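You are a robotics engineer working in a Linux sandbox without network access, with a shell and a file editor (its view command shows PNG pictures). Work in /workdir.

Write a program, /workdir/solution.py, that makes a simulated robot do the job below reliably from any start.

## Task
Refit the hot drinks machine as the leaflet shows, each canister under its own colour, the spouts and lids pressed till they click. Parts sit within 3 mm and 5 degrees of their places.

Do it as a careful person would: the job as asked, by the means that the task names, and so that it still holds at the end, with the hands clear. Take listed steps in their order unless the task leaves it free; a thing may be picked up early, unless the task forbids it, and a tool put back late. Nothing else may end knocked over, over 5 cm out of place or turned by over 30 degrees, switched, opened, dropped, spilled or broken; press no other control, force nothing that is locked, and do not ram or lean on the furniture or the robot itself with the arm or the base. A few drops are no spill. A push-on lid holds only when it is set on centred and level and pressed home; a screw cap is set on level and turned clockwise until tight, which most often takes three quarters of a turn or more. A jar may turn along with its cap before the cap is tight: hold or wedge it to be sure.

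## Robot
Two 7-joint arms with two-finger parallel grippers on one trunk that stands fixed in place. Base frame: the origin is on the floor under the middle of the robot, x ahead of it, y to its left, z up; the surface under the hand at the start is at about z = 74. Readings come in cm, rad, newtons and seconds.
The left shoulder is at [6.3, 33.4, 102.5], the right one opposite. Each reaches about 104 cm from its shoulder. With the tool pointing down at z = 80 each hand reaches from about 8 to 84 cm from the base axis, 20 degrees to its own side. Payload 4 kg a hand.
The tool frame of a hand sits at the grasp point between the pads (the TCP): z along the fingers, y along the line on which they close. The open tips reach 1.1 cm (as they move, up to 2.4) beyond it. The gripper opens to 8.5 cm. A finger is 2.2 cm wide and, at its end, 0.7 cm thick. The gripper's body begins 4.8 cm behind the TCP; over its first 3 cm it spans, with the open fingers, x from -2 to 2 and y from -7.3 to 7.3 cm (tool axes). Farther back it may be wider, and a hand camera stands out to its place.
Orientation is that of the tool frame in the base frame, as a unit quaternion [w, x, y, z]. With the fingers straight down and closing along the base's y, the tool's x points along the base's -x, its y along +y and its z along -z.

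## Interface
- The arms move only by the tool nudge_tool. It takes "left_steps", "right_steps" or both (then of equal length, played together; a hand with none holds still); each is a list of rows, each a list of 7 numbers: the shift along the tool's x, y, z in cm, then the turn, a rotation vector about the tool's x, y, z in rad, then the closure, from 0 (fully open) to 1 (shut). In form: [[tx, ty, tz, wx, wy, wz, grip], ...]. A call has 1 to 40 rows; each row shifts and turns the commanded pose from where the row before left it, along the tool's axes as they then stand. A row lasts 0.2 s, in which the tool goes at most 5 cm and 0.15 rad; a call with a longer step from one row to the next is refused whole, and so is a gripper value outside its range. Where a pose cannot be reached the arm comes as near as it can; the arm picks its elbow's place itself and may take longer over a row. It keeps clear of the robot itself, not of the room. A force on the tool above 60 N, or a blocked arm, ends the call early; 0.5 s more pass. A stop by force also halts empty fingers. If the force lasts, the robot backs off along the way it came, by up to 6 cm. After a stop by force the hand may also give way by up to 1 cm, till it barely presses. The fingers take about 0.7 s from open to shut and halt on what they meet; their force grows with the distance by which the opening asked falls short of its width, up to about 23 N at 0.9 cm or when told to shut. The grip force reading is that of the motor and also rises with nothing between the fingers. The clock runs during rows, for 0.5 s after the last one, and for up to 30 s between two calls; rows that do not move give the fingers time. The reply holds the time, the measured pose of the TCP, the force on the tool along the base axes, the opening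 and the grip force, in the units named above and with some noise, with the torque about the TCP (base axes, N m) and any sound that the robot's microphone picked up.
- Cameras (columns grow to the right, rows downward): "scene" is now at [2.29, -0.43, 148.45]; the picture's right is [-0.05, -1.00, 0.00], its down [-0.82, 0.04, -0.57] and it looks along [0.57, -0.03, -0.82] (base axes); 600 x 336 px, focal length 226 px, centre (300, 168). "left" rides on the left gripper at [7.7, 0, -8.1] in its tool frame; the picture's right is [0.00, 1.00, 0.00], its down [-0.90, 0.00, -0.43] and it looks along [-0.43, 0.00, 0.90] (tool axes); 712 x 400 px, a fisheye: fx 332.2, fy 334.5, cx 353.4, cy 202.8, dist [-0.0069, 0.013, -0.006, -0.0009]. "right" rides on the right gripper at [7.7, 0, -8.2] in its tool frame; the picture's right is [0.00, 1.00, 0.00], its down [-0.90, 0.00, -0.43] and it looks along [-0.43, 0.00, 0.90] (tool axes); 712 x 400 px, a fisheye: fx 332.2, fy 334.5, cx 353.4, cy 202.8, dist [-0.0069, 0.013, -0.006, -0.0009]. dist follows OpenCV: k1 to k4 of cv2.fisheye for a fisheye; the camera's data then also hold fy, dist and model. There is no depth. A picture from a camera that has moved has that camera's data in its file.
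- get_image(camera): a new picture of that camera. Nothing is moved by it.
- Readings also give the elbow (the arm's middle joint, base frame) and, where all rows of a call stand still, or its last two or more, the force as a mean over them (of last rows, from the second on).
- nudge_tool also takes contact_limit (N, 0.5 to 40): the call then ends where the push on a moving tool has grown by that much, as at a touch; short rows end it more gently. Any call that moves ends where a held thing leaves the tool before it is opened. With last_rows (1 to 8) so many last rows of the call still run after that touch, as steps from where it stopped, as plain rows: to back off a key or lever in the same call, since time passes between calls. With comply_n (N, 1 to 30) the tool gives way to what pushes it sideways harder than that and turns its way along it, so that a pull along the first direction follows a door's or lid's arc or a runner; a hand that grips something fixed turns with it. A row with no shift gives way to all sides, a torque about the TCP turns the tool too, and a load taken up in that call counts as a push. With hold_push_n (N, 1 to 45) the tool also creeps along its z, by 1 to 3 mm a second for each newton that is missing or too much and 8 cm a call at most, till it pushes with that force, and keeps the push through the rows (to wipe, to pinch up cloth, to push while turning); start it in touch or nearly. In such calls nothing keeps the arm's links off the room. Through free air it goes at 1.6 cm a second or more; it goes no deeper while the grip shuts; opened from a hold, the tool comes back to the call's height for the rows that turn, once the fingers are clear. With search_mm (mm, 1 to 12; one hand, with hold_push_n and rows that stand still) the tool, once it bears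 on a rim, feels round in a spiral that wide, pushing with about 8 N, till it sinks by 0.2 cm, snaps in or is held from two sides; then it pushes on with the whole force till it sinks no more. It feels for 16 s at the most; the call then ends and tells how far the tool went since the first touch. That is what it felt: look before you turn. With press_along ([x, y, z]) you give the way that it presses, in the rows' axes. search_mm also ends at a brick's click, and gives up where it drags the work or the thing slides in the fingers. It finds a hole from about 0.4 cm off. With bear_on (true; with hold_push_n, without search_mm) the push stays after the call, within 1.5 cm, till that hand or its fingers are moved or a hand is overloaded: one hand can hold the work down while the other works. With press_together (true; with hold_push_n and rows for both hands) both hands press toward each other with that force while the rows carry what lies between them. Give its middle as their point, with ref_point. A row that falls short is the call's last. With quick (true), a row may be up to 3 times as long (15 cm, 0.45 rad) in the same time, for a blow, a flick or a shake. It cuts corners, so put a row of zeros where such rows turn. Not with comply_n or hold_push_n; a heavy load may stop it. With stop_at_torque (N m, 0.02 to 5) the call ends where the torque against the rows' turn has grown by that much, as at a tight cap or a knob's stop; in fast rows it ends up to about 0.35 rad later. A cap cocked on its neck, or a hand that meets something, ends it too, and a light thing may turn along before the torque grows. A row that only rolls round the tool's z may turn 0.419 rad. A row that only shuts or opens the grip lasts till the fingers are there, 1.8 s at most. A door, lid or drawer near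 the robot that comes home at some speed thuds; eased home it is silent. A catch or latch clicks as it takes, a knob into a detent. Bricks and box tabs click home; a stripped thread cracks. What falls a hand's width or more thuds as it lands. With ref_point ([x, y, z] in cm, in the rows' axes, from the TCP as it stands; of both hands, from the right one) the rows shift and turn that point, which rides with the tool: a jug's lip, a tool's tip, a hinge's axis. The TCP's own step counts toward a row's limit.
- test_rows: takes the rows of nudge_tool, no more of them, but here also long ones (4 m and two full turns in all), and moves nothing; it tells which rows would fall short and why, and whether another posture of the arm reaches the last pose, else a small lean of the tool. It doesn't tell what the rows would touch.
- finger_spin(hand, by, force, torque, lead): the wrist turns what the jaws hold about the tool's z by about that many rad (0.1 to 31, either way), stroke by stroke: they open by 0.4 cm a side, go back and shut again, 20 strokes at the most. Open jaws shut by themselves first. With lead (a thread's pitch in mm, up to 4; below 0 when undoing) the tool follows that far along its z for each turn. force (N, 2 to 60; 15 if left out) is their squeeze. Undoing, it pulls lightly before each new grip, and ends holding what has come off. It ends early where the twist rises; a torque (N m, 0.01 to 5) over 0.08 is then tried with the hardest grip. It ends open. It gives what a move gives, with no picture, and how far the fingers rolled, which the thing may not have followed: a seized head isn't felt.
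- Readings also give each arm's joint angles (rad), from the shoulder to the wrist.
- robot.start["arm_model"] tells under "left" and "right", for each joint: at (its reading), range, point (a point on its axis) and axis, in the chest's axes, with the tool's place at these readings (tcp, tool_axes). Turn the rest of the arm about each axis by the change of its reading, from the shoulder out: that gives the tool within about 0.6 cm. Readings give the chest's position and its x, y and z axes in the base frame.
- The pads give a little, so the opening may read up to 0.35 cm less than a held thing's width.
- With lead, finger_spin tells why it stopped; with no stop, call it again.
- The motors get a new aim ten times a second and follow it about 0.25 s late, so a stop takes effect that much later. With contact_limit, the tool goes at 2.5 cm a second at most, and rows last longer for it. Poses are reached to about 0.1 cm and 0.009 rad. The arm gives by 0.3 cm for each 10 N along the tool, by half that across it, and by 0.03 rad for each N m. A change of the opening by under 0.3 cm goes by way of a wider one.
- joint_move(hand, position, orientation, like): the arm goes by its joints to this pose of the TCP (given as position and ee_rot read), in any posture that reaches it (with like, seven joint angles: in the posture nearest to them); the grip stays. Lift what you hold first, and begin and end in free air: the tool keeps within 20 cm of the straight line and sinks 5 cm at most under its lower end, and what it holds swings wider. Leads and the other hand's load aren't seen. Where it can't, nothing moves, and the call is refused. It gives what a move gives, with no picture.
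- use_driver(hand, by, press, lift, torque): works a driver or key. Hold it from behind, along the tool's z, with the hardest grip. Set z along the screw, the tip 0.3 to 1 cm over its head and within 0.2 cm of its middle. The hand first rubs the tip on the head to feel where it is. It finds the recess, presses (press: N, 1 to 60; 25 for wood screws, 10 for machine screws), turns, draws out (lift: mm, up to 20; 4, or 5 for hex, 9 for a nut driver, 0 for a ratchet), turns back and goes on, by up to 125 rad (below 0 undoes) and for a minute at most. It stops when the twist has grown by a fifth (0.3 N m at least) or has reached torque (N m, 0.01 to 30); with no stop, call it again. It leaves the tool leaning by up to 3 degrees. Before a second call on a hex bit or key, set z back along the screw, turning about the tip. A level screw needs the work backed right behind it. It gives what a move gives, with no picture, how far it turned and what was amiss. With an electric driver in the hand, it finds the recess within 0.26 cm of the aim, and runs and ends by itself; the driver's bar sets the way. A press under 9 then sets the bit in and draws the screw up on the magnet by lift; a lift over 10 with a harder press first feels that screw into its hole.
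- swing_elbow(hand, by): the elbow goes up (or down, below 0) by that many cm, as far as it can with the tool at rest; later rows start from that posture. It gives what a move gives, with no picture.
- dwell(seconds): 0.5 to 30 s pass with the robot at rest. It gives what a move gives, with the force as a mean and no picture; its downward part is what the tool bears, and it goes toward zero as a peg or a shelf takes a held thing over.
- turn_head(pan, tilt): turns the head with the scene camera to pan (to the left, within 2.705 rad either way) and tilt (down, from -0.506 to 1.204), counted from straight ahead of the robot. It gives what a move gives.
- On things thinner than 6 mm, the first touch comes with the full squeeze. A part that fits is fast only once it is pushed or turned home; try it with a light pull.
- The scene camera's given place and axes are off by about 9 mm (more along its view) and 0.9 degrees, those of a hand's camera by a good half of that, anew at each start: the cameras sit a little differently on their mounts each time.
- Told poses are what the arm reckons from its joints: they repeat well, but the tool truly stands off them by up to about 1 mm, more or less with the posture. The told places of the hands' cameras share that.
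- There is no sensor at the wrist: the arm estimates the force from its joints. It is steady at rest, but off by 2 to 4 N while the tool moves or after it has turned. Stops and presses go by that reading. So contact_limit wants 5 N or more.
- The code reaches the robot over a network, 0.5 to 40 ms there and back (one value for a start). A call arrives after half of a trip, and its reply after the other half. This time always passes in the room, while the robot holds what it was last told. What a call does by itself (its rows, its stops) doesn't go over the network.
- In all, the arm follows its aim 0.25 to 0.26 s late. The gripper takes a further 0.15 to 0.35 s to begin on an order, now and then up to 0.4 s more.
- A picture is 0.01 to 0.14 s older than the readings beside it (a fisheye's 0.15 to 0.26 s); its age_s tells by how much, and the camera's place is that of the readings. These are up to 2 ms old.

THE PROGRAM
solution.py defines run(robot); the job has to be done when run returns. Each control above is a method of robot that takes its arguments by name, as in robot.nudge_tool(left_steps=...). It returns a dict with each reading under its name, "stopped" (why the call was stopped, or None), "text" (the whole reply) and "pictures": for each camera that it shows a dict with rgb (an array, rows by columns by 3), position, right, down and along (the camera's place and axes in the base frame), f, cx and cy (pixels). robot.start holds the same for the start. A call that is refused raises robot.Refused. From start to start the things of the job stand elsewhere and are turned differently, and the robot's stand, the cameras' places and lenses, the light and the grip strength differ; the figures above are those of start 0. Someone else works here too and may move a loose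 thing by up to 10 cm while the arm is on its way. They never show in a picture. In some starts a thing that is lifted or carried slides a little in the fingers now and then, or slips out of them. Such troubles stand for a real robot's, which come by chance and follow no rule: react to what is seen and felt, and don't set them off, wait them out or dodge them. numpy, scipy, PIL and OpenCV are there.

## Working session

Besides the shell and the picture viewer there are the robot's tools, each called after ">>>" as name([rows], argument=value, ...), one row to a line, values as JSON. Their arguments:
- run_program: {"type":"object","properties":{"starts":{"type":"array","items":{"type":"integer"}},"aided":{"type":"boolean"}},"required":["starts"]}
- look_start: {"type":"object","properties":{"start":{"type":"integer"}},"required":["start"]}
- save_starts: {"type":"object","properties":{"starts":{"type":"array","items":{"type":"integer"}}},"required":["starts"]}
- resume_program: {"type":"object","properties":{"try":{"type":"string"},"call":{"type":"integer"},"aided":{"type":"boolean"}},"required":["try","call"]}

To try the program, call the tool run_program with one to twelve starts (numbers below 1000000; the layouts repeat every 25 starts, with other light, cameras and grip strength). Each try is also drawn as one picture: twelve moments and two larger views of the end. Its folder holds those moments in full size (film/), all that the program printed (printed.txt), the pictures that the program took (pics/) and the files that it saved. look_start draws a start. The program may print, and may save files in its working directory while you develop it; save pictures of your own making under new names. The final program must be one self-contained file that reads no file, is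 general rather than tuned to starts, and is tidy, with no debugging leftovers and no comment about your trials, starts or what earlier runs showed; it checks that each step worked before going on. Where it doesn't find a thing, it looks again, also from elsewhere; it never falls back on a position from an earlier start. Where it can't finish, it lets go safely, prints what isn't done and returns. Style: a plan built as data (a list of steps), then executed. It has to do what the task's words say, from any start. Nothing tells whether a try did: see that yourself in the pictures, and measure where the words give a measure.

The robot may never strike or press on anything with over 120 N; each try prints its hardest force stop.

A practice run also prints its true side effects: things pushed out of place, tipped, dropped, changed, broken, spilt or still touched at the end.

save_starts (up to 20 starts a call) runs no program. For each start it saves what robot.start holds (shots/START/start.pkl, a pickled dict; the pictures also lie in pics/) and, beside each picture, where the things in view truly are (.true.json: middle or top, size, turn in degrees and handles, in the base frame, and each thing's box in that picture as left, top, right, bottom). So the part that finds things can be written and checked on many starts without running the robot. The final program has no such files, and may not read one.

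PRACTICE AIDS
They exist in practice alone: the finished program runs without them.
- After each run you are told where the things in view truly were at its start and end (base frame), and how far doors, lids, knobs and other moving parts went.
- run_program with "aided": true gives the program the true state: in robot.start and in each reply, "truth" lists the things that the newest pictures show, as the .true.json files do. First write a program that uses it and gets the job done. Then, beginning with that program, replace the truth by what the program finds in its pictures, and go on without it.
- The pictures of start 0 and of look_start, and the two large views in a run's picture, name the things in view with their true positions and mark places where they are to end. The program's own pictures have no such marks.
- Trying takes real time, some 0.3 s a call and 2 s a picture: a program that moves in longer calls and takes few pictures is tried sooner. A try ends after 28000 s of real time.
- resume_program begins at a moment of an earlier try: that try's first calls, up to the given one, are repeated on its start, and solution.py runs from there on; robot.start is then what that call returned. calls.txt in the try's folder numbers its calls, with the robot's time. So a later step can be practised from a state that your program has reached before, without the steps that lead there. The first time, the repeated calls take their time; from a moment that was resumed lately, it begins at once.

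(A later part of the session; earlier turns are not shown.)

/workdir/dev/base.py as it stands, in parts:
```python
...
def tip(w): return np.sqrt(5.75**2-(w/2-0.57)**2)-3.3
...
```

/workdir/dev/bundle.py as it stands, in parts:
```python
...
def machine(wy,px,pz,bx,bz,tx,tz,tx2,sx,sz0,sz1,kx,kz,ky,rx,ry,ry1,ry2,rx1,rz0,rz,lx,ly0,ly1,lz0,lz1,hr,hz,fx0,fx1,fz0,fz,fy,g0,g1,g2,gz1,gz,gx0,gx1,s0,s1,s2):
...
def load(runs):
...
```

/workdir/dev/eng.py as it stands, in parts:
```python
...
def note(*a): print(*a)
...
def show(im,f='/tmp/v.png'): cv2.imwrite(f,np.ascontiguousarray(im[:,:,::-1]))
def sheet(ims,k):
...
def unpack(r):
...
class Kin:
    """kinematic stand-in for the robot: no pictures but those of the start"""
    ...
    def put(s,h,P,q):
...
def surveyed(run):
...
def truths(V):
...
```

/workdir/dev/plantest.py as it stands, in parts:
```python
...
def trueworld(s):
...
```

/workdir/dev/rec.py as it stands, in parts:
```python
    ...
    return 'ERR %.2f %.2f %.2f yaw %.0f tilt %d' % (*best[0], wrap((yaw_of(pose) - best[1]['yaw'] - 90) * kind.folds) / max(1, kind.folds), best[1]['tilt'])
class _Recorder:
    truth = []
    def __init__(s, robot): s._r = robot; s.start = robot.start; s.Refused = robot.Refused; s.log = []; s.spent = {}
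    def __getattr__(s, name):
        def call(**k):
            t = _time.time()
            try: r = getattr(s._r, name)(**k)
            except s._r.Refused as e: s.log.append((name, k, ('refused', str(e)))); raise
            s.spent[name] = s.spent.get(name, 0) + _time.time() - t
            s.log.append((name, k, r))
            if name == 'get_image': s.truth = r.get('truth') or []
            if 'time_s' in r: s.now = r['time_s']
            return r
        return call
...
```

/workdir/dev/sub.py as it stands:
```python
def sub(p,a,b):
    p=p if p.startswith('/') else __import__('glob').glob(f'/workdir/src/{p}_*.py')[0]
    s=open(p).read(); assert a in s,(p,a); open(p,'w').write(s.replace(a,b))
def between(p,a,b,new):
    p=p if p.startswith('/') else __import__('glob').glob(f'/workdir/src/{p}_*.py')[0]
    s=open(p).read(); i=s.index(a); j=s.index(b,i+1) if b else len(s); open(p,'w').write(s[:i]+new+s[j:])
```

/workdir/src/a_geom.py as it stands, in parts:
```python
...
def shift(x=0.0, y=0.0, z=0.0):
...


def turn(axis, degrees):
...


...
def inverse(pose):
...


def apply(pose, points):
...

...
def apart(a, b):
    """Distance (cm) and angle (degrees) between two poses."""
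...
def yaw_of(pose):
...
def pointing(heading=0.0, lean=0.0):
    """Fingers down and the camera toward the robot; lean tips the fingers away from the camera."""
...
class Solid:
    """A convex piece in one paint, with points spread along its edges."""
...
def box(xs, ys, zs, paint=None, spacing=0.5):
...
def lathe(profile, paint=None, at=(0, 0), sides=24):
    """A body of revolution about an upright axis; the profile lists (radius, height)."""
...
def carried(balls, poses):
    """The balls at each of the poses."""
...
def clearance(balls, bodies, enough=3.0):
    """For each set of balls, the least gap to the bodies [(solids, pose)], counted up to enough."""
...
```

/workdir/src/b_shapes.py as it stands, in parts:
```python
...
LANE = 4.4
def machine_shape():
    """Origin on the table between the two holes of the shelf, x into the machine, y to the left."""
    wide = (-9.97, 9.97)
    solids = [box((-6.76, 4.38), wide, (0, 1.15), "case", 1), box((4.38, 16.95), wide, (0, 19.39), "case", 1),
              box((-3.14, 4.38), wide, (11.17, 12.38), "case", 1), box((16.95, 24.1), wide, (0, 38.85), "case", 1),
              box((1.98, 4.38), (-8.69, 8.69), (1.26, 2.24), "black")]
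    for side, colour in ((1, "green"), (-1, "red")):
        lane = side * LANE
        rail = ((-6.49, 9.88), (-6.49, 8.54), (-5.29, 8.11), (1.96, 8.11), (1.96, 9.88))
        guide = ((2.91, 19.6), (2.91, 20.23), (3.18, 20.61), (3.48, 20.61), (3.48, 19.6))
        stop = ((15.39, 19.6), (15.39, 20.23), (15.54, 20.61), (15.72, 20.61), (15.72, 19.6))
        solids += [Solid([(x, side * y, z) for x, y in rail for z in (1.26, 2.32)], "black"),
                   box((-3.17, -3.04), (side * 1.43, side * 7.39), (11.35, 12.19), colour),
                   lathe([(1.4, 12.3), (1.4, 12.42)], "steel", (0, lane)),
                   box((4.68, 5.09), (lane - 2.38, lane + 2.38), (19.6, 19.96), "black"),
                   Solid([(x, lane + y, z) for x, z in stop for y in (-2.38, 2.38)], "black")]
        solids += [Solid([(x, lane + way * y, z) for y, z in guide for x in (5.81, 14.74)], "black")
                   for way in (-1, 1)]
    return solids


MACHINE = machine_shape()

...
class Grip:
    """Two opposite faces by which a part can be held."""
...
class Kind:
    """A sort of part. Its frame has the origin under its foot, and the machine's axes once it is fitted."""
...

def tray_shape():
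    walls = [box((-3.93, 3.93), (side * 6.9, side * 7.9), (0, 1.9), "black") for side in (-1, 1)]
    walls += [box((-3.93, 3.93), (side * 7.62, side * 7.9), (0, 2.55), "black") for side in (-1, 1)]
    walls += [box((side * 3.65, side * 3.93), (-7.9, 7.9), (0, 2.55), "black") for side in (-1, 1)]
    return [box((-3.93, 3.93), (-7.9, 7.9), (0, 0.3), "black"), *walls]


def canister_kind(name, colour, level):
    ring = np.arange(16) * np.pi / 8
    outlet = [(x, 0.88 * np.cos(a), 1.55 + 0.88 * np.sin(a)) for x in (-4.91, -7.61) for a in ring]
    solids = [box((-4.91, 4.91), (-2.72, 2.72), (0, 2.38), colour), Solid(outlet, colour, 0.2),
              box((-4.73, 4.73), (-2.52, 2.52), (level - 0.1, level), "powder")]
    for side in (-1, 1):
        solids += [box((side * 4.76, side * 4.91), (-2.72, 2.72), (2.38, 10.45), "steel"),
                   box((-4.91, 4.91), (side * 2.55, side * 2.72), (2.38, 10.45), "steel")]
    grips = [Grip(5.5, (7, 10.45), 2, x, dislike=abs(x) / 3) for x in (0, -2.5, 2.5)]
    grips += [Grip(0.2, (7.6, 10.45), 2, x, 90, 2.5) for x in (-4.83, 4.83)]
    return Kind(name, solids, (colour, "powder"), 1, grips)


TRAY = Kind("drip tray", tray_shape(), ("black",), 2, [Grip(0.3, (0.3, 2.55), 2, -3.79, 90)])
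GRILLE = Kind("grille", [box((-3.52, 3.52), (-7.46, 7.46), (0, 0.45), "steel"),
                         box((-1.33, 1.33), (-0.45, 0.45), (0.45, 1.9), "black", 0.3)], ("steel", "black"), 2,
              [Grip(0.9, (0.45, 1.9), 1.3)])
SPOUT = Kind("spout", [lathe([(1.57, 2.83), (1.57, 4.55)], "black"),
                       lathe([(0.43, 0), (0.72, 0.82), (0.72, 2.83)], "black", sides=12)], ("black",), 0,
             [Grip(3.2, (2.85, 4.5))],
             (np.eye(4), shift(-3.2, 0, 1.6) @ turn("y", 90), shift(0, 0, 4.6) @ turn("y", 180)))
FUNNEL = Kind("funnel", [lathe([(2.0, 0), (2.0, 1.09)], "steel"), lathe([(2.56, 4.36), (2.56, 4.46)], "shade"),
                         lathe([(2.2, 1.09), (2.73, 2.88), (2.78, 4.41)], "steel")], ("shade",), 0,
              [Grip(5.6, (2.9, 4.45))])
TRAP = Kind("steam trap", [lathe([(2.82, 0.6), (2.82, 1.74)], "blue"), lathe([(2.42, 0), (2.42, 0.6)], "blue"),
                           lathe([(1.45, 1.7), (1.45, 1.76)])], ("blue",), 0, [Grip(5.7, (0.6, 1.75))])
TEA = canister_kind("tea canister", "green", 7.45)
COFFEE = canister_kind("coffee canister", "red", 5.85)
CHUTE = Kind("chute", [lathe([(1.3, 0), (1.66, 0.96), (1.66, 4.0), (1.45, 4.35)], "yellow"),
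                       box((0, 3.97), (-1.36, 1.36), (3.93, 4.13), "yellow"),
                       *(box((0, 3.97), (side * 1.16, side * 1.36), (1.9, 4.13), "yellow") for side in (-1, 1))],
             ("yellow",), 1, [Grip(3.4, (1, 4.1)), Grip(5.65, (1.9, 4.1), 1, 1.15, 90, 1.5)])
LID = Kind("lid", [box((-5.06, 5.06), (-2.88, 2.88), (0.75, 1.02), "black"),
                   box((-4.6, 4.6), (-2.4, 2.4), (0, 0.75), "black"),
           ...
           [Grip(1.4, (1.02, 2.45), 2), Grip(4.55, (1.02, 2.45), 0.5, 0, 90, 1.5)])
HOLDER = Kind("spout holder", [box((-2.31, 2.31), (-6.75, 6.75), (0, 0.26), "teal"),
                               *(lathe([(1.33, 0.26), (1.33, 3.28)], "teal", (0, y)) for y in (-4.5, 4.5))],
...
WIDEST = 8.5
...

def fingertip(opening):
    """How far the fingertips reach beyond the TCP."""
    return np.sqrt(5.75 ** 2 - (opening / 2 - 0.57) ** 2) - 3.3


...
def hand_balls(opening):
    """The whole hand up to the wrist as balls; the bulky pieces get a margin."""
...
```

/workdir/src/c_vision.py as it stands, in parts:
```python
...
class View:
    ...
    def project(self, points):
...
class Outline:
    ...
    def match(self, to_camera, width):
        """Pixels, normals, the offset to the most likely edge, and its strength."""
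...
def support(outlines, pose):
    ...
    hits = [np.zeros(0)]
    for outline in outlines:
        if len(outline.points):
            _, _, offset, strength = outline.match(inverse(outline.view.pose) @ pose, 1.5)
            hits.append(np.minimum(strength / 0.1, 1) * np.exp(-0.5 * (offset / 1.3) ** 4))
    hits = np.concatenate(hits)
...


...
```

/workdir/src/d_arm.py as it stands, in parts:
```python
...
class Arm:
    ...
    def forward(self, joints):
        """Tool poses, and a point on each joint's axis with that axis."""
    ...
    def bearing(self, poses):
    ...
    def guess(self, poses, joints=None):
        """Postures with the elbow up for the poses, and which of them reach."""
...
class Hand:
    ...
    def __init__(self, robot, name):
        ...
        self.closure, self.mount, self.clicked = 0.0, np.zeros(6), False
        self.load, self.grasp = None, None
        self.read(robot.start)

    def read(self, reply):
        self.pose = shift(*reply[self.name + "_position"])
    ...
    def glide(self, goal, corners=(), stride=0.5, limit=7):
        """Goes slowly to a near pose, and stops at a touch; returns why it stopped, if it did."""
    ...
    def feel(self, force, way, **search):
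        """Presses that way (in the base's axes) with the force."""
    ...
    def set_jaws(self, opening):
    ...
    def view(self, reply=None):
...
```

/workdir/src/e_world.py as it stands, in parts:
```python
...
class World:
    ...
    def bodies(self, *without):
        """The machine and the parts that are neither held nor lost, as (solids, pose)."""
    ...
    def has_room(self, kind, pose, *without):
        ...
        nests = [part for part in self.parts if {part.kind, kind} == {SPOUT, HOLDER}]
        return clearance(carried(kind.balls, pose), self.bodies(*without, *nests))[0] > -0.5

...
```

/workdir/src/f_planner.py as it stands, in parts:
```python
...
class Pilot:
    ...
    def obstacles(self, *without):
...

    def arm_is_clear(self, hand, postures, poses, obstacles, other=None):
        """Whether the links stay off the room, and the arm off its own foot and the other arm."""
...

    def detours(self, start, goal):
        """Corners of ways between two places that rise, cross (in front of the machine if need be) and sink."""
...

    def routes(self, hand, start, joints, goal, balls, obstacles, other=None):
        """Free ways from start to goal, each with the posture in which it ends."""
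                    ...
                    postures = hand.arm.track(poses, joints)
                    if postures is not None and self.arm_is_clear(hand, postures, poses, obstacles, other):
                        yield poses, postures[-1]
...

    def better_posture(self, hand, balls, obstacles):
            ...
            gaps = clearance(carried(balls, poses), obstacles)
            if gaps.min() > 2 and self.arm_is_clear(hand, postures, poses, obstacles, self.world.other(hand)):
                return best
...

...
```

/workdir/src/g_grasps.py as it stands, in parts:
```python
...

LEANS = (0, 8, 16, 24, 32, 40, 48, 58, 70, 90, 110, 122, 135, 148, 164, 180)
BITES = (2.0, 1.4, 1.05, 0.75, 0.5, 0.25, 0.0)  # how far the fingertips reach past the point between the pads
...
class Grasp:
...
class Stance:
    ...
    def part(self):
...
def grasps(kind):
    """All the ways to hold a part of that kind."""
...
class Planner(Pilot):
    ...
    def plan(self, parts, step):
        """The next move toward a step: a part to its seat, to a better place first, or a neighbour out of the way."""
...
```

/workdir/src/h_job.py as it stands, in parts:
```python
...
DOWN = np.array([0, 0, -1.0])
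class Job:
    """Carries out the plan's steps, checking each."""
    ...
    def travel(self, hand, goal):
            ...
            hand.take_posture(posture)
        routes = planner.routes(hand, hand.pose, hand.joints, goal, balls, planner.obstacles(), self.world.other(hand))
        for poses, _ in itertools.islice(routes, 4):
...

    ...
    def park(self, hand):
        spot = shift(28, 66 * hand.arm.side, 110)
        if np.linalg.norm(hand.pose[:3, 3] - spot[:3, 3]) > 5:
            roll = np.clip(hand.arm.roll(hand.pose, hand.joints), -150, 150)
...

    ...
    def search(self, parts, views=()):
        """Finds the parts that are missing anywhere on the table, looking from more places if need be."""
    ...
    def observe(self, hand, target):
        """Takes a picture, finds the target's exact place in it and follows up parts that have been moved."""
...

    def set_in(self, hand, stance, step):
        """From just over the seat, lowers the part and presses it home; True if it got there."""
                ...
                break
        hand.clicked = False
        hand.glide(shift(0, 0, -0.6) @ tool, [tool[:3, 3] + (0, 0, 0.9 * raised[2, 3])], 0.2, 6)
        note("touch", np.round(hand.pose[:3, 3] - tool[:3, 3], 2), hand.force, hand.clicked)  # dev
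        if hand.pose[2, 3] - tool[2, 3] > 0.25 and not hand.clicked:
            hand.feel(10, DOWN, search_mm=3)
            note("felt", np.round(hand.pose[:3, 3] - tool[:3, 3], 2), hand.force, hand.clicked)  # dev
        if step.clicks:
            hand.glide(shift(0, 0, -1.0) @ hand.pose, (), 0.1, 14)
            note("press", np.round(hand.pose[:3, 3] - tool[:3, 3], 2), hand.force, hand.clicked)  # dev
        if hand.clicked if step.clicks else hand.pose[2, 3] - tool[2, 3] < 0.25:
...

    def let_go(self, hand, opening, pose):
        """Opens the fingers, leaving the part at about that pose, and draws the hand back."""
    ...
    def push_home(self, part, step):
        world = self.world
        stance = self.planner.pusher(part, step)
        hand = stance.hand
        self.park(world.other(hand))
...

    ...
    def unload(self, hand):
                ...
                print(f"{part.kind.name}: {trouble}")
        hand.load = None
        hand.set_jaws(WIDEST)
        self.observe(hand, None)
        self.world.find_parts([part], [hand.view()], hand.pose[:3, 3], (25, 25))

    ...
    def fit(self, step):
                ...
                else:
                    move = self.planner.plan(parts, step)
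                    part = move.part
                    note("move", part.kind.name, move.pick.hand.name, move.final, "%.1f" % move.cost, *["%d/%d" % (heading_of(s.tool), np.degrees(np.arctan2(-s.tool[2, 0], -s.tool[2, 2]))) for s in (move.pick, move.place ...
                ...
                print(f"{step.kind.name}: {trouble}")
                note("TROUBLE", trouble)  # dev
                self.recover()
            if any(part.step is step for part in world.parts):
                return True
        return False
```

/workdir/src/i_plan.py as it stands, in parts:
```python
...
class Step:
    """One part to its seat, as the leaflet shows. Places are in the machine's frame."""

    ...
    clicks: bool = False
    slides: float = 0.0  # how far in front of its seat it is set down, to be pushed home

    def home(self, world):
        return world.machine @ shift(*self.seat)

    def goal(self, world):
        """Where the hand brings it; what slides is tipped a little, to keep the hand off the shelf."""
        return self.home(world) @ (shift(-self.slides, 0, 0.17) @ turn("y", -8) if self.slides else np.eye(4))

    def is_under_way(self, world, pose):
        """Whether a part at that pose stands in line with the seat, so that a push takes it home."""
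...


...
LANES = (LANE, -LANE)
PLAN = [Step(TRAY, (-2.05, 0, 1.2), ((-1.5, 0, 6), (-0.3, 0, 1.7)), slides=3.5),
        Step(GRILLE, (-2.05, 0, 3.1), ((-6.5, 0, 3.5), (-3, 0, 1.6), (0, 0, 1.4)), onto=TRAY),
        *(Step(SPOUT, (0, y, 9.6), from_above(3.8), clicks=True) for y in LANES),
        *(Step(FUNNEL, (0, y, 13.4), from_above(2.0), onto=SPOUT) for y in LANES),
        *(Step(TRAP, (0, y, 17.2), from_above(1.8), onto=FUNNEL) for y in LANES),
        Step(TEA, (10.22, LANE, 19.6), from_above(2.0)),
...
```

```bash
cd /workdir/dev; cat > /tmp/e.py <<'E'
from sub import *
between('b','    wide = (-9.97','MACHINE = machine','''    wide = (-9.98, 9.98)
    solids = [box((-6.82, 4.35), wide, (0, 1.08), "case", 1), box((4.35, 17.0), wide, (0, 19.4), "case", 1),
              box((-3.24, 4.35), wide, (11.19, 12.4), "case", 1), box((17.0, 24.1), wide, (0, 38.95), "case", 1),
              box((1.9, 4.35), (-8.68, 8.68), (1.24, 2.28), "black")]
    for side, colour in ((1, "green"), (-1, "red")):
        lane = side * LANE
        rail = ((-6.6, 9.88), (-6.6, 8.55), (-5.31, 8.13), (1.9, 8.13), (1.9, 9.88))
        guide = ((2.93, 19.6), (2.93, 20.26), (3.17, 20.63), (3.49, 20.63), (3.49, 19.6))
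        stop = ((15.32, 19.6), (15.32, 20.26), (15.54, 20.63), (15.7, 20.63), (15.7, 19.6))
        solids += [Solid([(x, side * y, z) for x, y in rail for z in (1.24, 2.36)], "black"),
                   box((-3.29, -3.14), (side * 1.43, side * 7.37), (11.38, 12.22), colour),
                   lathe([(1.46, 12.3), (1.46, 12.44)], "steel", (0, lane)),
                   box((4.6, 5.0), (lane - 2.38, lane + 2.38), (19.6, 19.97), "black"),
                   Solid([(x, lane + y, z) for x, z in stop for y in (-2.38, 2.38)], "black")]
        solids += [Solid([(x, lane + way * y, z) for y, z in guide for x in (5.73, 14.67)], "black")
                   for way in (-1, 1)]
    return solids


''')
between('b','def tray_shape','HOLDER = ','''def tray_shape():
    deep, wide, high = (-3.94, 3.94), (-7.86, 7.86), (0.1, 2.56)
    solids = [box(deep, wide, (0.1, 0.4), "black")]
    for side in (-1, 1):
        solids += [box(deep, (side * 6.9, side * 7.86), (0.1, 1.9), "black"),
                   box(deep, (side * 7.6, side * 7.86), high, "black"),
                   box((side * 3.68, side * 3.94), wide, high, "black")]
    return solids


def canister_kind(name, colour, level):
    ring = np.arange(16) * np.pi / 8
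    outlet = [(x, 0.91 * np.cos(a), 1.53 + 0.91 * np.sin(a)) for x in (-4.94, -7.62) for a in ring]
    solids = [box((-4.94, 4.94), (-2.73, 2.73), (0.08, 2.42), colour), Solid(outlet, colour, 0.2),
              box((-4.74, 4.74), (-2.54, 2.54), (level - 0.1, level), "powder")]
    for side in (-1, 1):
        solids += [box((side * 4.75, side * 4.9), (-2.72, 2.72), (2.42, 10.5), "steel"),
                   box((-4.9, 4.9), (side * 2.55, side * 2.72), (2.42, 10.5), "steel")]
    grips = [Grip(5.6, (7, 10.45), 2, x, dislike=abs(x) / 3) for x in (0, -2.5, 2.5)]
    grips += [Grip(0.2, (7.6, 10.45), 2, x, 90, 2.5) for x in (-4.87, 4.87)]
    return Kind(name, solids, (colour, "powder"), 1, grips)


TRAY = Kind("drip tray", tray_shape(), ("black",), 2, [Grip(0.3, (0.3, 2.55), 2, -3.85, 90)])
GRILLE = Kind("grille", [box((-3.54, 3.54), (-7.57, 7.57), (0, 0.39), "steel"),
                         box((-1.33, 1.33), (-0.47, 0.47), (0.39, 1.92), "black", 0.3)], ("steel", "black"), 2,
              [Grip(1.0, (0.4, 1.95), 1.3)])
SPOUT = Kind("spout", [lathe([(1.56, 2.82), (1.56, 4.48)], "black"),
                       lathe([(0.43, 0), (0.71, 0.83), (0.71, 2.82)], "black", sides=12)], ("black",), 0,
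             [Grip(3.2, (2.85, 4.5))],
             (np.eye(4), shift(-3.2, 0, 1.6) @ turn("y", 90), shift(0, 0, 4.6) @ turn("y", 180)))
FUNNEL = Kind("funnel", [lathe([(2.0, 0), (2.0, 1.23)], "steel"), lathe([(2.53, 4.3), (2.53, 4.39)], "shade"),
                         lathe([(2.06, 1.23), (2.8, 2.64), (2.81, 4.37)], "steel")], ("shade",), 0,
              [Grip(5.65, (2.8, 4.4))])
TRAP = Kind("steam trap", [lathe([(2.82, 0.67), (2.82, 1.79)], "blue"), lathe([(2.5, 0.1), (2.5, 0.67)], "blue"),
                           lathe([(1.45, 1.75), (1.45, 1.81)])], ("blue",), 0, [Grip(5.7, (0.65, 1.8))])
TEA = canister_kind("tea canister", "green", 7.5)
COFFEE = canister_kind("coffee canister", "red", 5.88)
CHUTE = Kind("chute", [lathe([(1.32, 0.04), (1.65, 0.86), (1.65, 4.11), (1.42, 4.33)], "yellow"),
                       box((0, 3.98), (-1.35, 1.35), (3.94, 4.14), "yellow"),
                       *(box((0, 3.98), (side * 1.15, side * 1.35), (1.83, 4.14), "yellow") for side in (-1, 1))],
             ("yellow",), 1, [Grip(3.4, (1, 4.1)), Grip(5.65, (1.9, 4.1), 1, 1.15, 90, 1.5)])
LID = Kind("lid", [box((-5.04, 5.04), (-2.86, 2.86), (0.52, 1.0), "black"),
                   box((-4.6, 4.6), (-2.4, 2.4), (0, 0.52), "black"),
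                   box((-2.16, 2.16), (-0.65, 0.65), (1.0, 2.42), "black")], ("black",), 2,
           [Grip(1.4, (1.0, 2.45), 2), Grip(4.4, (1.0, 2.45), 0.5, 0, 90, 1.5)])
''')
sub('i','''    slides: float = 0.0  # how far in front of its seat it is set down, to be pushed home
''','''    slides: float = 0.0  # how far in front of its seat it is set down, to be pushed home
    corner: tuple = None  # the corner with which it goes in first
''')
sub('i','Step(TRAY, (-2.05,','Step(TRAY, (-2.1,')
sub('i','Step(GRILLE, (-2.05, 0, 3.1), ((-6.5, 0, 3.5), (-3, 0, 1.6), (0, 0, 1.4)), onto=TRAY)','Step(GRILLE, (-2.1, 0, 3.1), ((-6.5, 0, 3.5), (-3, 0, 1.6), (-0.3, 0, 1.4)), corner=(3.6, 7.6, 0))')
sub('i','10.22','10.15')
between('h','''        hand.clicked = False
        hand.glide(shift(0, 0, -0.6)''','''        if step.clicks:''','''        hand.clicked = False
        if step.corner:
            tool = self.tuck_in(hand, tool, step.home(self.world) @ shift(*step.corner))
        hand.glide(shift(0, 0, -0.6) @ tool, [(*tool[:2, 3], hand.pose[2, 3] - 0.1)], 0.2, 6)
        note("touch", np.round(hand.pose[:3, 3] - tool[:3, 3], 2), hand.force, hand.clicked)  # dev
        if hand.pose[2, 3] - tool[2, 3] > 0.25 and not (hand.clicked or step.corner):
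            hand.feel(10, DOWN, search_mm=3)
            note("felt", np.round(hand.pose[:3, 3] - tool[:3, 3], 2), hand.force, hand.clicked)  # dev
''')
sub('h','''    def set_in(''','''    def tuck_in(self, hand, tool, corner):
        """Dips a corner of a flat part into its frame, feels for the two walls there and levels it against each.

        Returns the tool's pose at the seat as it was felt."""
        offset, roll, pitch = np.array([-0.35, -0.35, 0.2]), -3.5, 6.0

        def pose():
            return corner @ shift(*offset) @ turn("x", roll) @ turn("y", pitch) @ inverse(corner) @ tool

        hand.glide(pose(), stride=0.3)
        for axis in (1, 0):
            start = hand.pose
            hand.glide(shift(*1.0 * corner[:3, axis]) @ start, stride=0.1, limit=6)
            offset[axis] += (hand.pose[:3, 3] - start[:3, 3]) @ corner[:3, axis] - 0.03
            roll, pitch = 0, pitch * axis
            hand.glide(pose(), stride=0.2)
            note("tuck", np.round(offset, 2), np.round(hand.pose[:3, 3] - pose()[:3, 3], 2), hand.force)  # dev
        offset[2] = 0
        return pose()

    def set_in(''')
E
./py /tmp/e.py; cat > /tmp/a.py <<'E'
from eng import *
for g in grasps(GRILLE):
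    lean=np.degrees(np.arctan2(-g.tool[2,0],-g.tool[2,2]))
    if 30<lean<60:
        c=shift(-2.1+3.6,7.6,3.1); tool=shift(-2.1,0,3.1)@g.tool
        P=[shift(-.3,0,1.4)@tool]+[c@shift(*o)@turn('x',r)@turn('y',p)@inverse(c)@tool for o,r,p in (((-.35,-.35,.2),-3.5,6),((-.35,.2,.2),0,6),((.1,.2,.2),0,6),((.1,.2,0),0,0))]
        print(round(lean),round(g.cost,2),g.tool[:3,3],clearance(carried(hand_balls(1.0),P),[(MACHINE[:4],np.eye(4))]).round(2),clearance(carried(hand_balls(1.0),g.tool),[(GRILLE.solids[:1],np.eye(4))]).round(2))
E
./py /tmp/a.py; grep -n -B3 -A6 "no free way" ../runs/013_start3/notes.txt | cut -c1-170 | head -40
```

```text
32 0.53 [-1.166  0.     3.315] [ 0.05 -0.38 -0.08 -0.53  0.32] [0.27]
32 0.9 [-1.298  0.     3.527] [ 0.01 -0.27 -0.22 -0.42  0.45] [0.48]
40 0.43 [-1.414  0.     3.135] [0.58 0.24 0.45 0.16 0.92] [0.16]
40 0.72 [-1.575  0.     3.326] [0.71 0.08 0.59 0.14 0.93] [0.35]
48 0.58 [-1.82   0.     3.089] [0.91 0.8  0.92 0.92 1.71] [0.24]
63- 146 #66 inspect drip tray 124 level 0.77 [ 0.14 -0.08  0.    0.    0.   -0.  ] free 0.82 [ 0.32 -0.07 -0.18  0.    0.    0.  ] ERR 0.08 -0.07 0.00 yaw 0 tilt 0
64- 146 #66 move grille right True 4.1 6/40 0/40 0.9 2.9 2.9
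65- 149 #67 posture [ 0.941  1.021 -0.6    1.03   0.899  1.225  1.546] [1.197 0.941 0.034 1.044 0.335 1.052 1.819]
66: 152 #68 TROUBLE no free way for the right hand
67- 152 #68 move grille right True 5.0 -173/-40 -179/-40 0.9 2.9 2.9
68: 152 #68 TROUBLE no free way for the right hand
69- 152 #68 move grille left False 1.1 6/0 120/0 0.9 2.9 2.9
70- 164 #70 travel right 26 [0.18 0.46] None
71- 165 #71 posture [-0.419  0.223  0.737  1.489 -0.154  1.487  0.483] [-0.987  0.198 -0.     1.47  -0.003  1.473  0.315]
72- 175 #74 travel left 31 [0.05 0.26] None
73- 175 #75 observe grille 0.81 124 [-0.04  0.05  0.    0.    0.    0.  ] ERR -0.03 0.01 0.00 yaw 1 tilt 0
74- 180 #77 close 0.78 100 [ 0.02 -0.01  0.    0.    0.    0.01] ERR -0.02 -0.00 0.00 yaw 2 tilt 0
```

```bash
cd /workdir; grep -E "found|moved" runs/013_start6/notes.txt | cut -c1-120; cat build.py; grep -E " (move|touch|felt|press|inspect|TROUBLE|slid)" runs/013_start{3,16}/notes.txt | grep -E -A3 "move (chute|lid|tea|coffee)" | sed 's/runs.013_start//; s/.notes.txt//' | cut -c1-150 | grep -v "^--" | grep -v inspect
```

```text
  56 #38 found spout [ 60.85 -26.6   73.95] 0 1.0 0.94 364
  56 #38 found chute [33.81 43.62 73.98] -136 1.0 0.93 523
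  56 #38 found drip tray [33.15 -6.21 73.98] -1 1.0 0.92 1727
  56 #38 found spout holder [ 59.98 -12.58  73.98] 0 1.0 0.92 624
  56 #38 found steam trap [ 44.63 -20.99  73.98] 0 1.0 0.89 643
  56 #38 found lid [31.46 30.47 73.98] 106 1.0 0.88 663
  56 #38 found steam trap [43.56 -7.4  73.98] 0 1.0 0.87 594
  56 #38 found chute [48.04 45.98 73.98] -125 1.0 0.87 639
  56 #38 found grille [34.87 12.18 73.98] 167 1.0 0.86 992
  56 #38 found lid [44.77 28.76 73.98] 9 1.0 0.86 689
  56 #38 found coffee canister [58.08 42.66 73.98] 151 1.0 0.85 1813
  56 #38 found tea canister [61.9  27.96 73.98] -18 1.0 0.85 1532
  56 #38 found funnel [ 42.18 -31.19  73.98] 0 1.0 0.81 740
  56 #38 found spout [ 60.85 -26.6   73.95] 0 1.0 0.94 363
  56 #38 found funnel [ 42.18 -31.19  73.98] 0 1.0 0.81 736
import glob,sys,re
final=len(sys.argv)>1 and sys.argv[1]=='final'
text='\n\n'.join(open(f).read().rstrip('\n')+'\n' for f in sorted(glob.glob('/workdir/src/[a-z]_*.py')))
if final: text=''.join(l for l in text.splitlines(True) if not l.rstrip().endswith('# dev'))
else: text+=open('/workdir/dev/rec.py').read()
open('/workdir/solution.py','w').write(text); compile(text,'solution.py','exec'); print(len(text.splitlines()),'lines')
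3: 546 #252 move tea canister left True 3.4 -113/0 -89/0 0.2 2.2 2.2
3: 579 #267 touch [ 0.02 -0.   -0.01] [ 3.   0.3 -4.1] False
3: 582 #270 move coffee canister left True 1.5 -41/16 0/16 5.5 7.5 7.5
3: 614 #285 touch [-0.02 -0.06  0.02] [-0.4  0.4 -2.5] False
3: 617 #288 move chute left True 1.5 -156/-8 -179/-8 3.4 5.4 5.4
3: 650 #303 touch [-0.02  0.06  0.03] [0.2 3.2 2.7] False
3: 654 #306 move chute left True 1.3 87/0 0/0 3.4 5.4 5.4
3: 685 #321 touch [-0.02 -0.    0.04] [-2.1  3.1  1.2] False
3: 688 #324 move lid left True 1.5 79/-8 -179/-8 1.4 3.4 3.4
3: 721 #340 touch [ 0.02 -0.01  0.17] [1.  1.7 0.1] False
3: 724 #341 press [ 0.07 -0.02  0.01] [-0.9  0.7  3.9] True
3: 727 #344 move lid left True 1.6 85/-8 -179/-8 1.4 3.4 3.4
3: 753 #358 touch [-0.05  0.03 -0.08] [0.  0.8 0. ] True
3: 756 #359 press [-0.06 -0.01 -0.1 ] [-3.9  1.9 12.6] True
16: 392 #204 move tea canister left True 4.4 -69/24 -90/24 0.2 2.2 2.2
16: 431 #222 touch [0.07 0.03 0.04] [ 0.1 -1.1 -1.6] False
16: 434 #225 move coffee canister left True 2.3 84/-24 179/-24 5.5 7.5 7.5
16: 476 #241 touch [ 0.02 -0.04  0.17] [ 0.6  0.5 -2.3] False
16: 479 #244 move chute left True 1.2 -99/0 0/0 3.4 5.4 5.4
16: 516 #261 touch [0.01 0.01 0.04] [-0.2  0.6  1.3] False
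16: 519 #264 move chute right True 1.3 -3/16 0/16 3.4 5.4 5.4
16: 562 #284 touch [ 0.08  0.05 -0.01] [ 0.3 -0.2  0.2] False
16: 566 #287 move lid left True 1.6 -1/16 0/16 1.4 3.4 3.4
16: 599 #305 touch [ 0.   -0.01 -0.08] [0.  0.8 5.4] True
16: 602 #306 press [-0.01  0.   -0.1 ] [-0.7  0.7 18.6] True
16: 606 #309 move lid right True 1.6 -85/7 0/7 1.4 3.4 3.4
16: 646 #329 touch [ 0.   -0.03 -0.09] [-1.7  3.5 -0.9] True
16: 648 #330 press [-0.01 -0.03 -0.1 ] [ 1.4 -0.7  0.6] True
```

```bash
cd /workdir/dev; cat > /tmp/e.py <<'E'
from sub import *
sub('e','''        return clearance(carried(kind.balls, pose), self.bodies(*without, *nests))[0] > -0.5''',
'''        others = self.bodies(*without, *nests)
        return (clearance(carried(kind.balls, pose), others)[0] > -0.5
                and all(apart(pose, other)[0] > 1.5 for _, other in others[1:]))''')
# support tolerance grows at close range
sub('c','''            _, _, offset, strength = outline.match(inverse(outline.view.pose) @ pose, 1.5)
            hits.append(np.minimum(strength / 0.1, 1) * np.exp(-0.5 * (offset / 1.3) ** 4))''',
'''            to_camera = inverse(outline.view.pose) @ pose
            reach = np.linalg.norm(apply(to_camera, outline.points), axis=1)
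            slack = np.maximum(1.3, 0.07 * outline.view.focal[0] / reach)
            _, _, offset, strength = outline.match(to_camera, slack.mean() + 0.2)
            hits.append(np.minimum(strength / 0.1, 1) * np.exp(-0.5 * (offset / slack) ** 4))''')
# parked other arm
sub('d','''        self.load, self.grasp = None, None
''','''        self.load, self.grasp = None, None
        self.parking = shift(28, 66 * self.arm.side, 110)
        self.parked = self.arm.guess(self.parking @ pointing(self.arm.bearing(self.parking) - 90))[0][0]
''')
between('f','    def arm_is_clear(','    def detours(','''    def arm_is_clear(self, hand, postures, poses, obstacles, now=False):
        """Whether the links stay off the room, and the arm off its own foot and the other arm (now, or parked)."""
        other = self.world.other(hand)
        rest = other.joints if now else other.parked
        links = hand.arm.links(postures)
        ours = np.concatenate([links[:, 7:], carried(HAND_BULK, poses)], 1)
        theirs = np.r_[other.arm.links(rest)[0], carried(HAND_BULK, other.arm.forward(rest)[0])[0]]
        for moving, still in ((ours[:, 13:], links[0, :7]), (ours, theirs)):
            gaps = np.linalg.norm(moving[:, :, None, :3] - still[:, :3], axis=-1) - moving[..., 3:] - still[:, 3]
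            if gaps.min() < (1 if now else 2):
                return False
        return clearance(links[:, 7:], obstacles).min() > 0.5

''')
sub('b','''

def fingertip(''','''HAND_BULK = np.array([(0, 0, -2, 5), (0, 0, -8, 7.5), (6, 0, -12, 5), (2, 0, -17, 7), (0, 0, -24, 5.5)], float)


def fingertip(''')
sub('f','balls, obstacles, other=None):','balls, obstacles, now=False):')
sub('f','poses, obstacles, other):','poses, obstacles, now):')
sub('f','poses, obstacles, self.world.other(hand)):','poses, obstacles, now=True):')
sub('h','planner.obstacles(), self.world.other(hand))','planner.obstacles(), now=True)')
sub('h','''        spot = shift(28, 66 * hand.arm.side, 110)
''','''        spot = hand.parking
''')
sub('g','32, 40, 48, 58','32, 38, 44, 50, 58')
# the grille is brought tilted
between('i','    def goal(','    def is_under_way','''    def goal(self, world):
        """Where the hand brings it."""
        return self.home(world) @ shift(-self.slides, 0, self.tip[0]) @ turn("y", self.tip[1])

''')
sub('i','''    corner: tuple = None''','''    tip: tuple = (0, 0)  # how much it is raised and tipped forward as it comes in
    corner: tuple = None''')
sub('i','slides=3.5)','slides=3.5, tip=(0.17, -8))')
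sub('i','((-6.5, 0, 3.5), (-3, 0, 1.6), (-0.3, 0, 1.4)), corner=(3.6, 7.6, 0))','((-6.5, 0, 3.0), (-3, 0, 1.1), (-0.35, 0, 0.9)), tip=(0.6, 5),\n             corner=(3.6, 7.6, 0))')
between('h','    def tuck_in(','        def pose():','''    def tuck_in(self, hand, tool, step):
        """Dips a corner of a flat part into its frame, feels for the two walls there and levels it against each.

        Returns the tool's pose at the seat as it was felt."""
        home = step.home(self.world)
        corner, tool = home @ shift(*step.corner), home @ inverse(step.goal(self.world)) @ tool
        offset, roll, pitch = np.array([-0.35, -0.35, 0.3]), -3.0, step.tip[1]

''')
sub('h','self.tuck_in(hand, tool, step.home(self.world) @ shift(*step.corner))','self.tuck_in(hand, tool, step)')
sub('h','''        hand.load = None
        hand.set_jaws(WIDEST)
        self.observe(hand, None)
''','''        else:
            hand.glide(shift(0, 0, self.world.table - hand.pose[2, 3]) @ hand.pose, limit=6)
        self.let_go(hand, hand.opening + 1.5, None)
        self.observe(hand, None)
''')
sub('h','''                    move = self.planner.plan(parts, step)
''','''                    snapshot(self)  # dev
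                    move = self.planner.plan(parts, step)
''')
sub('h','''                note("TROUBLE", trouble)  # dev
''','''                note("TROUBLE", trouble)  # dev
                snapshot(self)  # dev
''')
sub('h','''            if any(part.step is step for part in world.parts):
                return True
''','''            if any(part.step is step for part in world.parts):
                return True
            if (calls := calls + [len(RECORDER.log)])[-3:] == calls[-1:] * 3: return False  # dev
''')
sub('h','''        world = self.world
        for _ in range(10):''','''        world = self.world
        calls = []  # dev
        for _ in range(10):''')
sub('/workdir/dev/rec.py','class _Recorder:','''def snapshot(job):
    w = job.world
    with open('worlds.pkl', 'ab') as f:
        _pickle.dump(dict(call=len(RECORDER.log), machine=w.machine, worktop=w.worktop, parts=[(p.kind.name, p.pose, p.step and PLAN.index(p.step)) for p in w.parts],
            hands=[dict(pose=h.pose, joints=h.joints, mount=h.mount, opening=h.opening, closure=h.closure, load=h.load and w.parts.index(h.load), grasp=h.grasp and (h.grasp.tool, h.grasp.point, h.grasp.width)) for h in w.hands], failures=job.planner.failures), f)
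class _Recorder:''')
E
./py /tmp/e.py; cat >> eng.py <<'E'
def snapshots(run):
    out=[]
    with open(f'/workdir/runs/{run}/worlds.pkl','rb') as f:
        while f.peek(1): out.append(pickle.load(f))
    return out
def restore(run,call,robot=None):
    """the job as it stood at the last snapshot up to that call"""
    S=[s for s in snapshots(run) if s['call']<=call][-1]; start=unpack(pickle.load(open(f'/workdir/runs/{run}/log.pkl','rb'))[0])
    J=Job(robot or Kin(start),PLAN); W=J.world; W.machine,W.worktop=S['machine'],S['worktop']; J.planner.failures=S['failures']
    for p,(n,pose,st) in zip(W.parts,S['parts']): p.pose=pose; p.step=None if st is None else PLAN[st]
    for h,d in zip(W.hands,S['hands']):
        h.pose,h.joints,h.mount,h.opening,h.closure=d['pose'],d['joints'],d['mount'],d['opening'],d['closure']; h.load=None if d['load'] is None else W.parts[d['load']]; h.grasp=d['grasp'] and Grasp(*d['grasp'])
        if robot is None: J.robot.put(h.name,h.pose,h.joints)
    return J
def snapshot(*a): pass
E
cat > verdict.py <<'E'
"""true end state of each run against the seats, troubles, and what the notes measured"""
import sys,glob,re,pickle,numpy as np,os
SEAT={'drip tray':[(-2.1,0,2.5)],'drip grille':[(-2.1,0,4.1)],'whipper spout':[(0,y,11.9) for y in (4.4,-4.4)],'mixing funnel':[(0,y,15.6) for y in (4.4,-4.4)],'steam trap':[(0,y,18.1) for y in (4.4,-4.4)],
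'tea canister':[(8.8,4.4,24.8)],'coffee canister':[(8.8,-4.4,24.8)],'powder chute':[(1.2,y,20.5) for y in (4.4,-4.4)],'canister lid':[(10.15,y,30.8) for y in (4.4,-4.4)]}
for d in sorted({d for a in sys.argv[1:] if a[0]!='-' for d in glob.glob(f'/workdir/runs/{a}*')},key=lambda d:(d.split('_')[0],int(d.split('start')[1].split('_')[0]))):
    N=open(d+'/notes.txt').read().split('\n'); name=os.path.basename(d)
    m=[float(x) for x in re.findall(r'-?\d+\.\d*',next(l for l in N if ' machine [' in l).split('machine')[1])[:2]]; M=np.array([round(m[0]-1.8)+1.8,round(m[1]/5)*5,74])
    log=pickle.load(open(d+'/log.pkl','rb'))[1]; last={}
    for n,k,r in log:
        for t in (r.get('truth') or []) if isinstance(r,dict) else []:
            for j,s in enumerate(SEAT.get(t['name'],[])):
                e=np.array(t['centre'])-M-s
                if np.linalg.norm(e)<1.5: last[t['name'],j]=(e,t['tilt'],(t['yaw']+180)%180-90)
    bad=[f"{k[0]}{k[1]} {np.round(e,1)} tilt{t}" for k,(e,t,y) in last.items() if np.linalg.norm(e)>0.24 or t>1 or (k[0].split()[1] not in('spout','funnel','trap') and abs(y)>3)]
    c=lambda w:sum(w in l for l in N)
    print(name,f'seated {len(last)}',bad,f"moves {c(' move ')} felt {c(' felt ')} slid {c(' slid')}",open(d+'/printed.txt').read().strip().split('\n')[-1].split('{')[0])
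    for l in N:
        if 'TROUBLE' in l or 'moved?' in l: print('     ',l[:130])
E
cat > errs.py <<'E'
import sys,glob,re,numpy as np
D={}
for f in [f for a in sys.argv[1:] for f in glob.glob(f'/workdir/runs/{a}*/notes.txt')]:
    kind=''
    for l in open(f):
        w=l.split()
        if w[2]=='move': kind=w[3][:6]
        m=re.search(r'ERR (\S+) (\S+) (\S+) yaw (\S+) tilt (\S+)',l)
        if m and w[2] in('observe','held','load','inspect','base'):
            sh=[float(x) for x in re.findall(r'(?:firm|loose|level|free) (\d\.\d+)',l)] or [float(re.search(r' (\d\.\d+) \d+ \[',l).group(1))]
            D.setdefault((kind,w[2]),[]).append([float(x) for x in m.groups()[:4]]+[max(sh),sh[-1]-sh[0]])
for k in sorted(D):
    a=np.array(D[k]); f=lambda v:' '.join('%5.2f'%x for x in v)
    print('%-7s%-8s n%3d med'%(*k,len(a)),f(np.median(a[:,:3],0)),'| p95',f(np.percentile(abs(a[:,:3]),95,0)),'| max',f(abs(a[:,:4]).max(0)),'| share',f(np.percentile(a[:,4],[0,50])),'| gain',f(np.percentile(a[:,5],[50,100])))
E
cd ..; python3 build.py; dev/py verdict.py 013; cd dev; timeout 500 ./py plantest.py -v 0 3
```

```text
1788 lines
013_start0 seated 14 ['drip tray0 [-0.3  0.   0. ] tilt0', 'drip grille0 [-0.4 -0.4  0.4] tilt3'] moves 14 felt 5 slid 1 real 588 s, sim 739 s, calls 350 
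013_start3 seated 14 ['drip tray0 [-0.5  0.1  0. ] tilt0', 'drip grille0 [-0.6  0.2 -0. ] tilt0'] moves 18 felt 3 slid 0 real 622 s, sim 764 s, calls 364 
       152 #68 TROUBLE no free way for the right hand
       152 #68 TROUBLE no free way for the right hand
       201 #89 moved? grille 0.48 118 [42.8 -5.  74. ] False
013_start6 seated 2 [] moves 3 felt 2 slid 0 real 435 s, sim 267 s, calls 114 
       230 #112 TROUBLE no way to take the spout to its place
       230 #112 TROUBLE no way to take the spout to its place
       230 #112 TROUBLE no way to take the spout to its place
       230 #112 TROUBLE no way to take the spout to its place
       230 #112 TROUBLE no way to take the spout to its place
       230 #112 TROUBLE no way to take the spout to its place
       230 #112 TROUBLE no way to take the spout to its place
       230 #112 TROUBLE no way to take the spout to its place
       230 #112 TROUBLE no way to take the spout to its place
       230 #112 TROUBLE no way to take the spout to its place
013_start16 seated 14 [] moves 14 felt 1 slid 0 real 540 s, sim 656 s, calls 335 
0: drip  r -88/0>89/0 w0.3 g0.1 c1.5 5s; grill l 1/43>0/38 w1.0 g0.6 c3.9 2s; spout r 23/0>0/0 w3.2 g0.2 c0.4 3s; spout r 25/0>0/0 w3.2 g0.2 c0.4 1s; funne r -21/0>0/0 w5.65 g0.0 c0.1 2s; funne r -24/0>0/0 w5.65 g0.0 c0.1 1s; steam r -26/0>0/0 w5.7 g0.9 c1.0 6s; steam r 111/7>0/7 w5.7 g0.9 c2.0 3s; tea c l 163/7>0/7 w5.6 g0.0 c0.9 4s; coffe r -178/7>0/7 w5.6 g0.0 c2.1 5s; chute l 87/0>0/0 w3.4 g0.1 c1.1 2s; chute l -129/0>0/0 w3.4 g0.2 c0.9 1s; lid l 74/-15>180/-15 w1.4 g0.5 c1.7 2s; lid l 172/-24>180/-24 w1.4 g0.7 c2.5 3s; [40s]
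3: drip  r 54/0>-90/0 w0.3 g0.1 c1.9 4s; ASIDE grill l 6/0>119/0 w1.0 g0.4 c1.1 3s; grill r -60/43>0/38 w1.0 g0.6 c4.4 2s; spout l 7/7>14/7 w3.2 g0.4 c0.8 7s; spout l -8/7>14/7 w3.2 g0.4 c1.3 4s; funne l 4/0>180/0 w5.65 g0.0 c0.7 3s; funne l 92/16>0/16 w5.65 g0.2 c1.7 2s; steam l -2/0>29/0 w5.7 g0.9 c1.0 4s; steam l 103/7>14/7 w5.7 g0.9 c2.3 2s; tea c l -114/0>-90/0 w0.2 g2.5 c3.4 5s; coffe l -42/16>0/16 w5.6 g0.1 c1.6 4s; chute l -157/-8>180/-8 w3.4 g0.2 c1.3 5s; chute l 87/0>0/0 w3.4 g0.2 c1.4 1s; lid l 79/0>180/0 w1.4 g0.4 c1.9 1s; lid l 85/-8>180/-8 w1.4 g0.6 c1.6 1s; [47s]
```

```bash
cd /workdir/dev; cat > /tmp/a.py <<'E'
import sys; sys.argv=['x']
from plantest import *
for s in (5,7,18):
    W=trueworld(s); print(s,W.machine[:2,3]); inv=inverse(W.machine)
    print('  ',[(p.kind.name[:6],*np.round((inv@p.pose)[:2,3]).astype(int).tolist(),round(yaw_of(p.pose))) for p in W.parts])
E
./py /tmp/a.py; timeout 550 ./py plantest.py 5 7 18 9
```

```text
5 [51.72  0.  ]
   [('funnel', 5, -23, 176), ('steam ', -5, -17, -4), ('tea ca', 32, 9, -174), ('chute', -17, 20, 100), ('funnel', -2, -34, -38), ('steam ', 10, -36, 86), ('coffee', 29, 31, -6), ('chute', -19, 33, -1), ('drip t', -14, -20, -3), ('grille', -13, 1, -162), ('spout', 5, -16, 32), ('lid', 7, 22, 74), ('spout', 13, -27, 0), ('lid', -8, 23, 103), ('spout ', 13, -22, 0)]
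7 [41.72 35.  ]
   [('funnel', -13, -14, 91), ('steam ', -3, -23, -131), ('tea ca', 4, 21, 22), ('chute', 6, 32, -175), ('funnel', 12, -35, 42), ('steam ', 1, -35, -73), ('coffee', 28, 20, -135), ('chute', -17, 27, -12), ('drip t', -14, -28, 176), ('grille', -12, 1, 171), ('spout', 8, -17, 109), ('lid', -12, 17, -28), ('spout', 4, -12, 180), ('lid', -13, 37, -44), ('spout ', 13, -22, 0)]
18 [56.72 20.  ]
   [('funnel', 6, -14, -9), ('steam ', -4, -13, -146), ('tea ca', 26, 19, 131), ('chute', -15, 23, 5), ('funnel', 14, -39, -119), ('steam ', -1, -33, 43), ('coffee', 11, 18, 156), ('chute', 2, 27, -172), ('drip t', -15, -25, 6), ('grille', -13, 5, 9), ('spout', 23, -12, -39), ('lid', -3, 18, 2), ('spout', 7, -22, -10), ('lid', 0, 36, 12)]
5: FAIL(tea canister) [46s]
7: drip  r 85/-8>-90/-8 w0.3 g0.7 c3.3 11s; FAIL(grille) [50s]
18: grill r 9/43>0/38 w1.0 g0.6 c4.6 2s; FAIL(spout) ASIDE tea c l 131/-24>59/-24 w5.6 g0.0 c2.4 95s; ASIDE coffe l 156/-8>0/-8 w5.6 g0.0 c1.3 55s; [194s]
9: ASIDE spout r -104/-57>-120/-57 w3.2 g0.3 c7.8 12s; ASIDE tea c l -87/24>-30/24 w0.2 g2.6 c4.3 203s; ASIDE coffe l -178/-31>119/-31 w5.6 g0.0 c3.1 67s; [320s]
```

```bash
cd /workdir/dev; cat > /tmp/a.py <<'E'
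from eng import *
W,V=surveyed('011_start18'); ims=[]
print([(t['centre'],t['tilt']) for t in truths(V) if 'spout' in t['name']],W.machine[:3,3])
for v in (V[7],V[10],V[11],V[4]):
    im=np.ascontiguousarray((255*(v.rgb/255.)**.7).astype(np.uint8))
    for x in (23,28,33,38):
        for y in range(-50,1,2):
            p=v.project(apply(W.machine,[(x,y,0)]))[0]; cv2.circle(im,tuple(int(q) for q in p),1,(255,0,0) if x==23 else (0,0,255),-1)
    ims.append(im[::-1,::-1])
show(sheet(ims,2))
E
./py /tmp/a.py
```

```text
[([79.3, 8.2, 76.3], 180), ([63.4, -2.5, 76.3], 0), ([72.5, 2.7, 75.7], 0)] [56.695 20.015 74.016]
```

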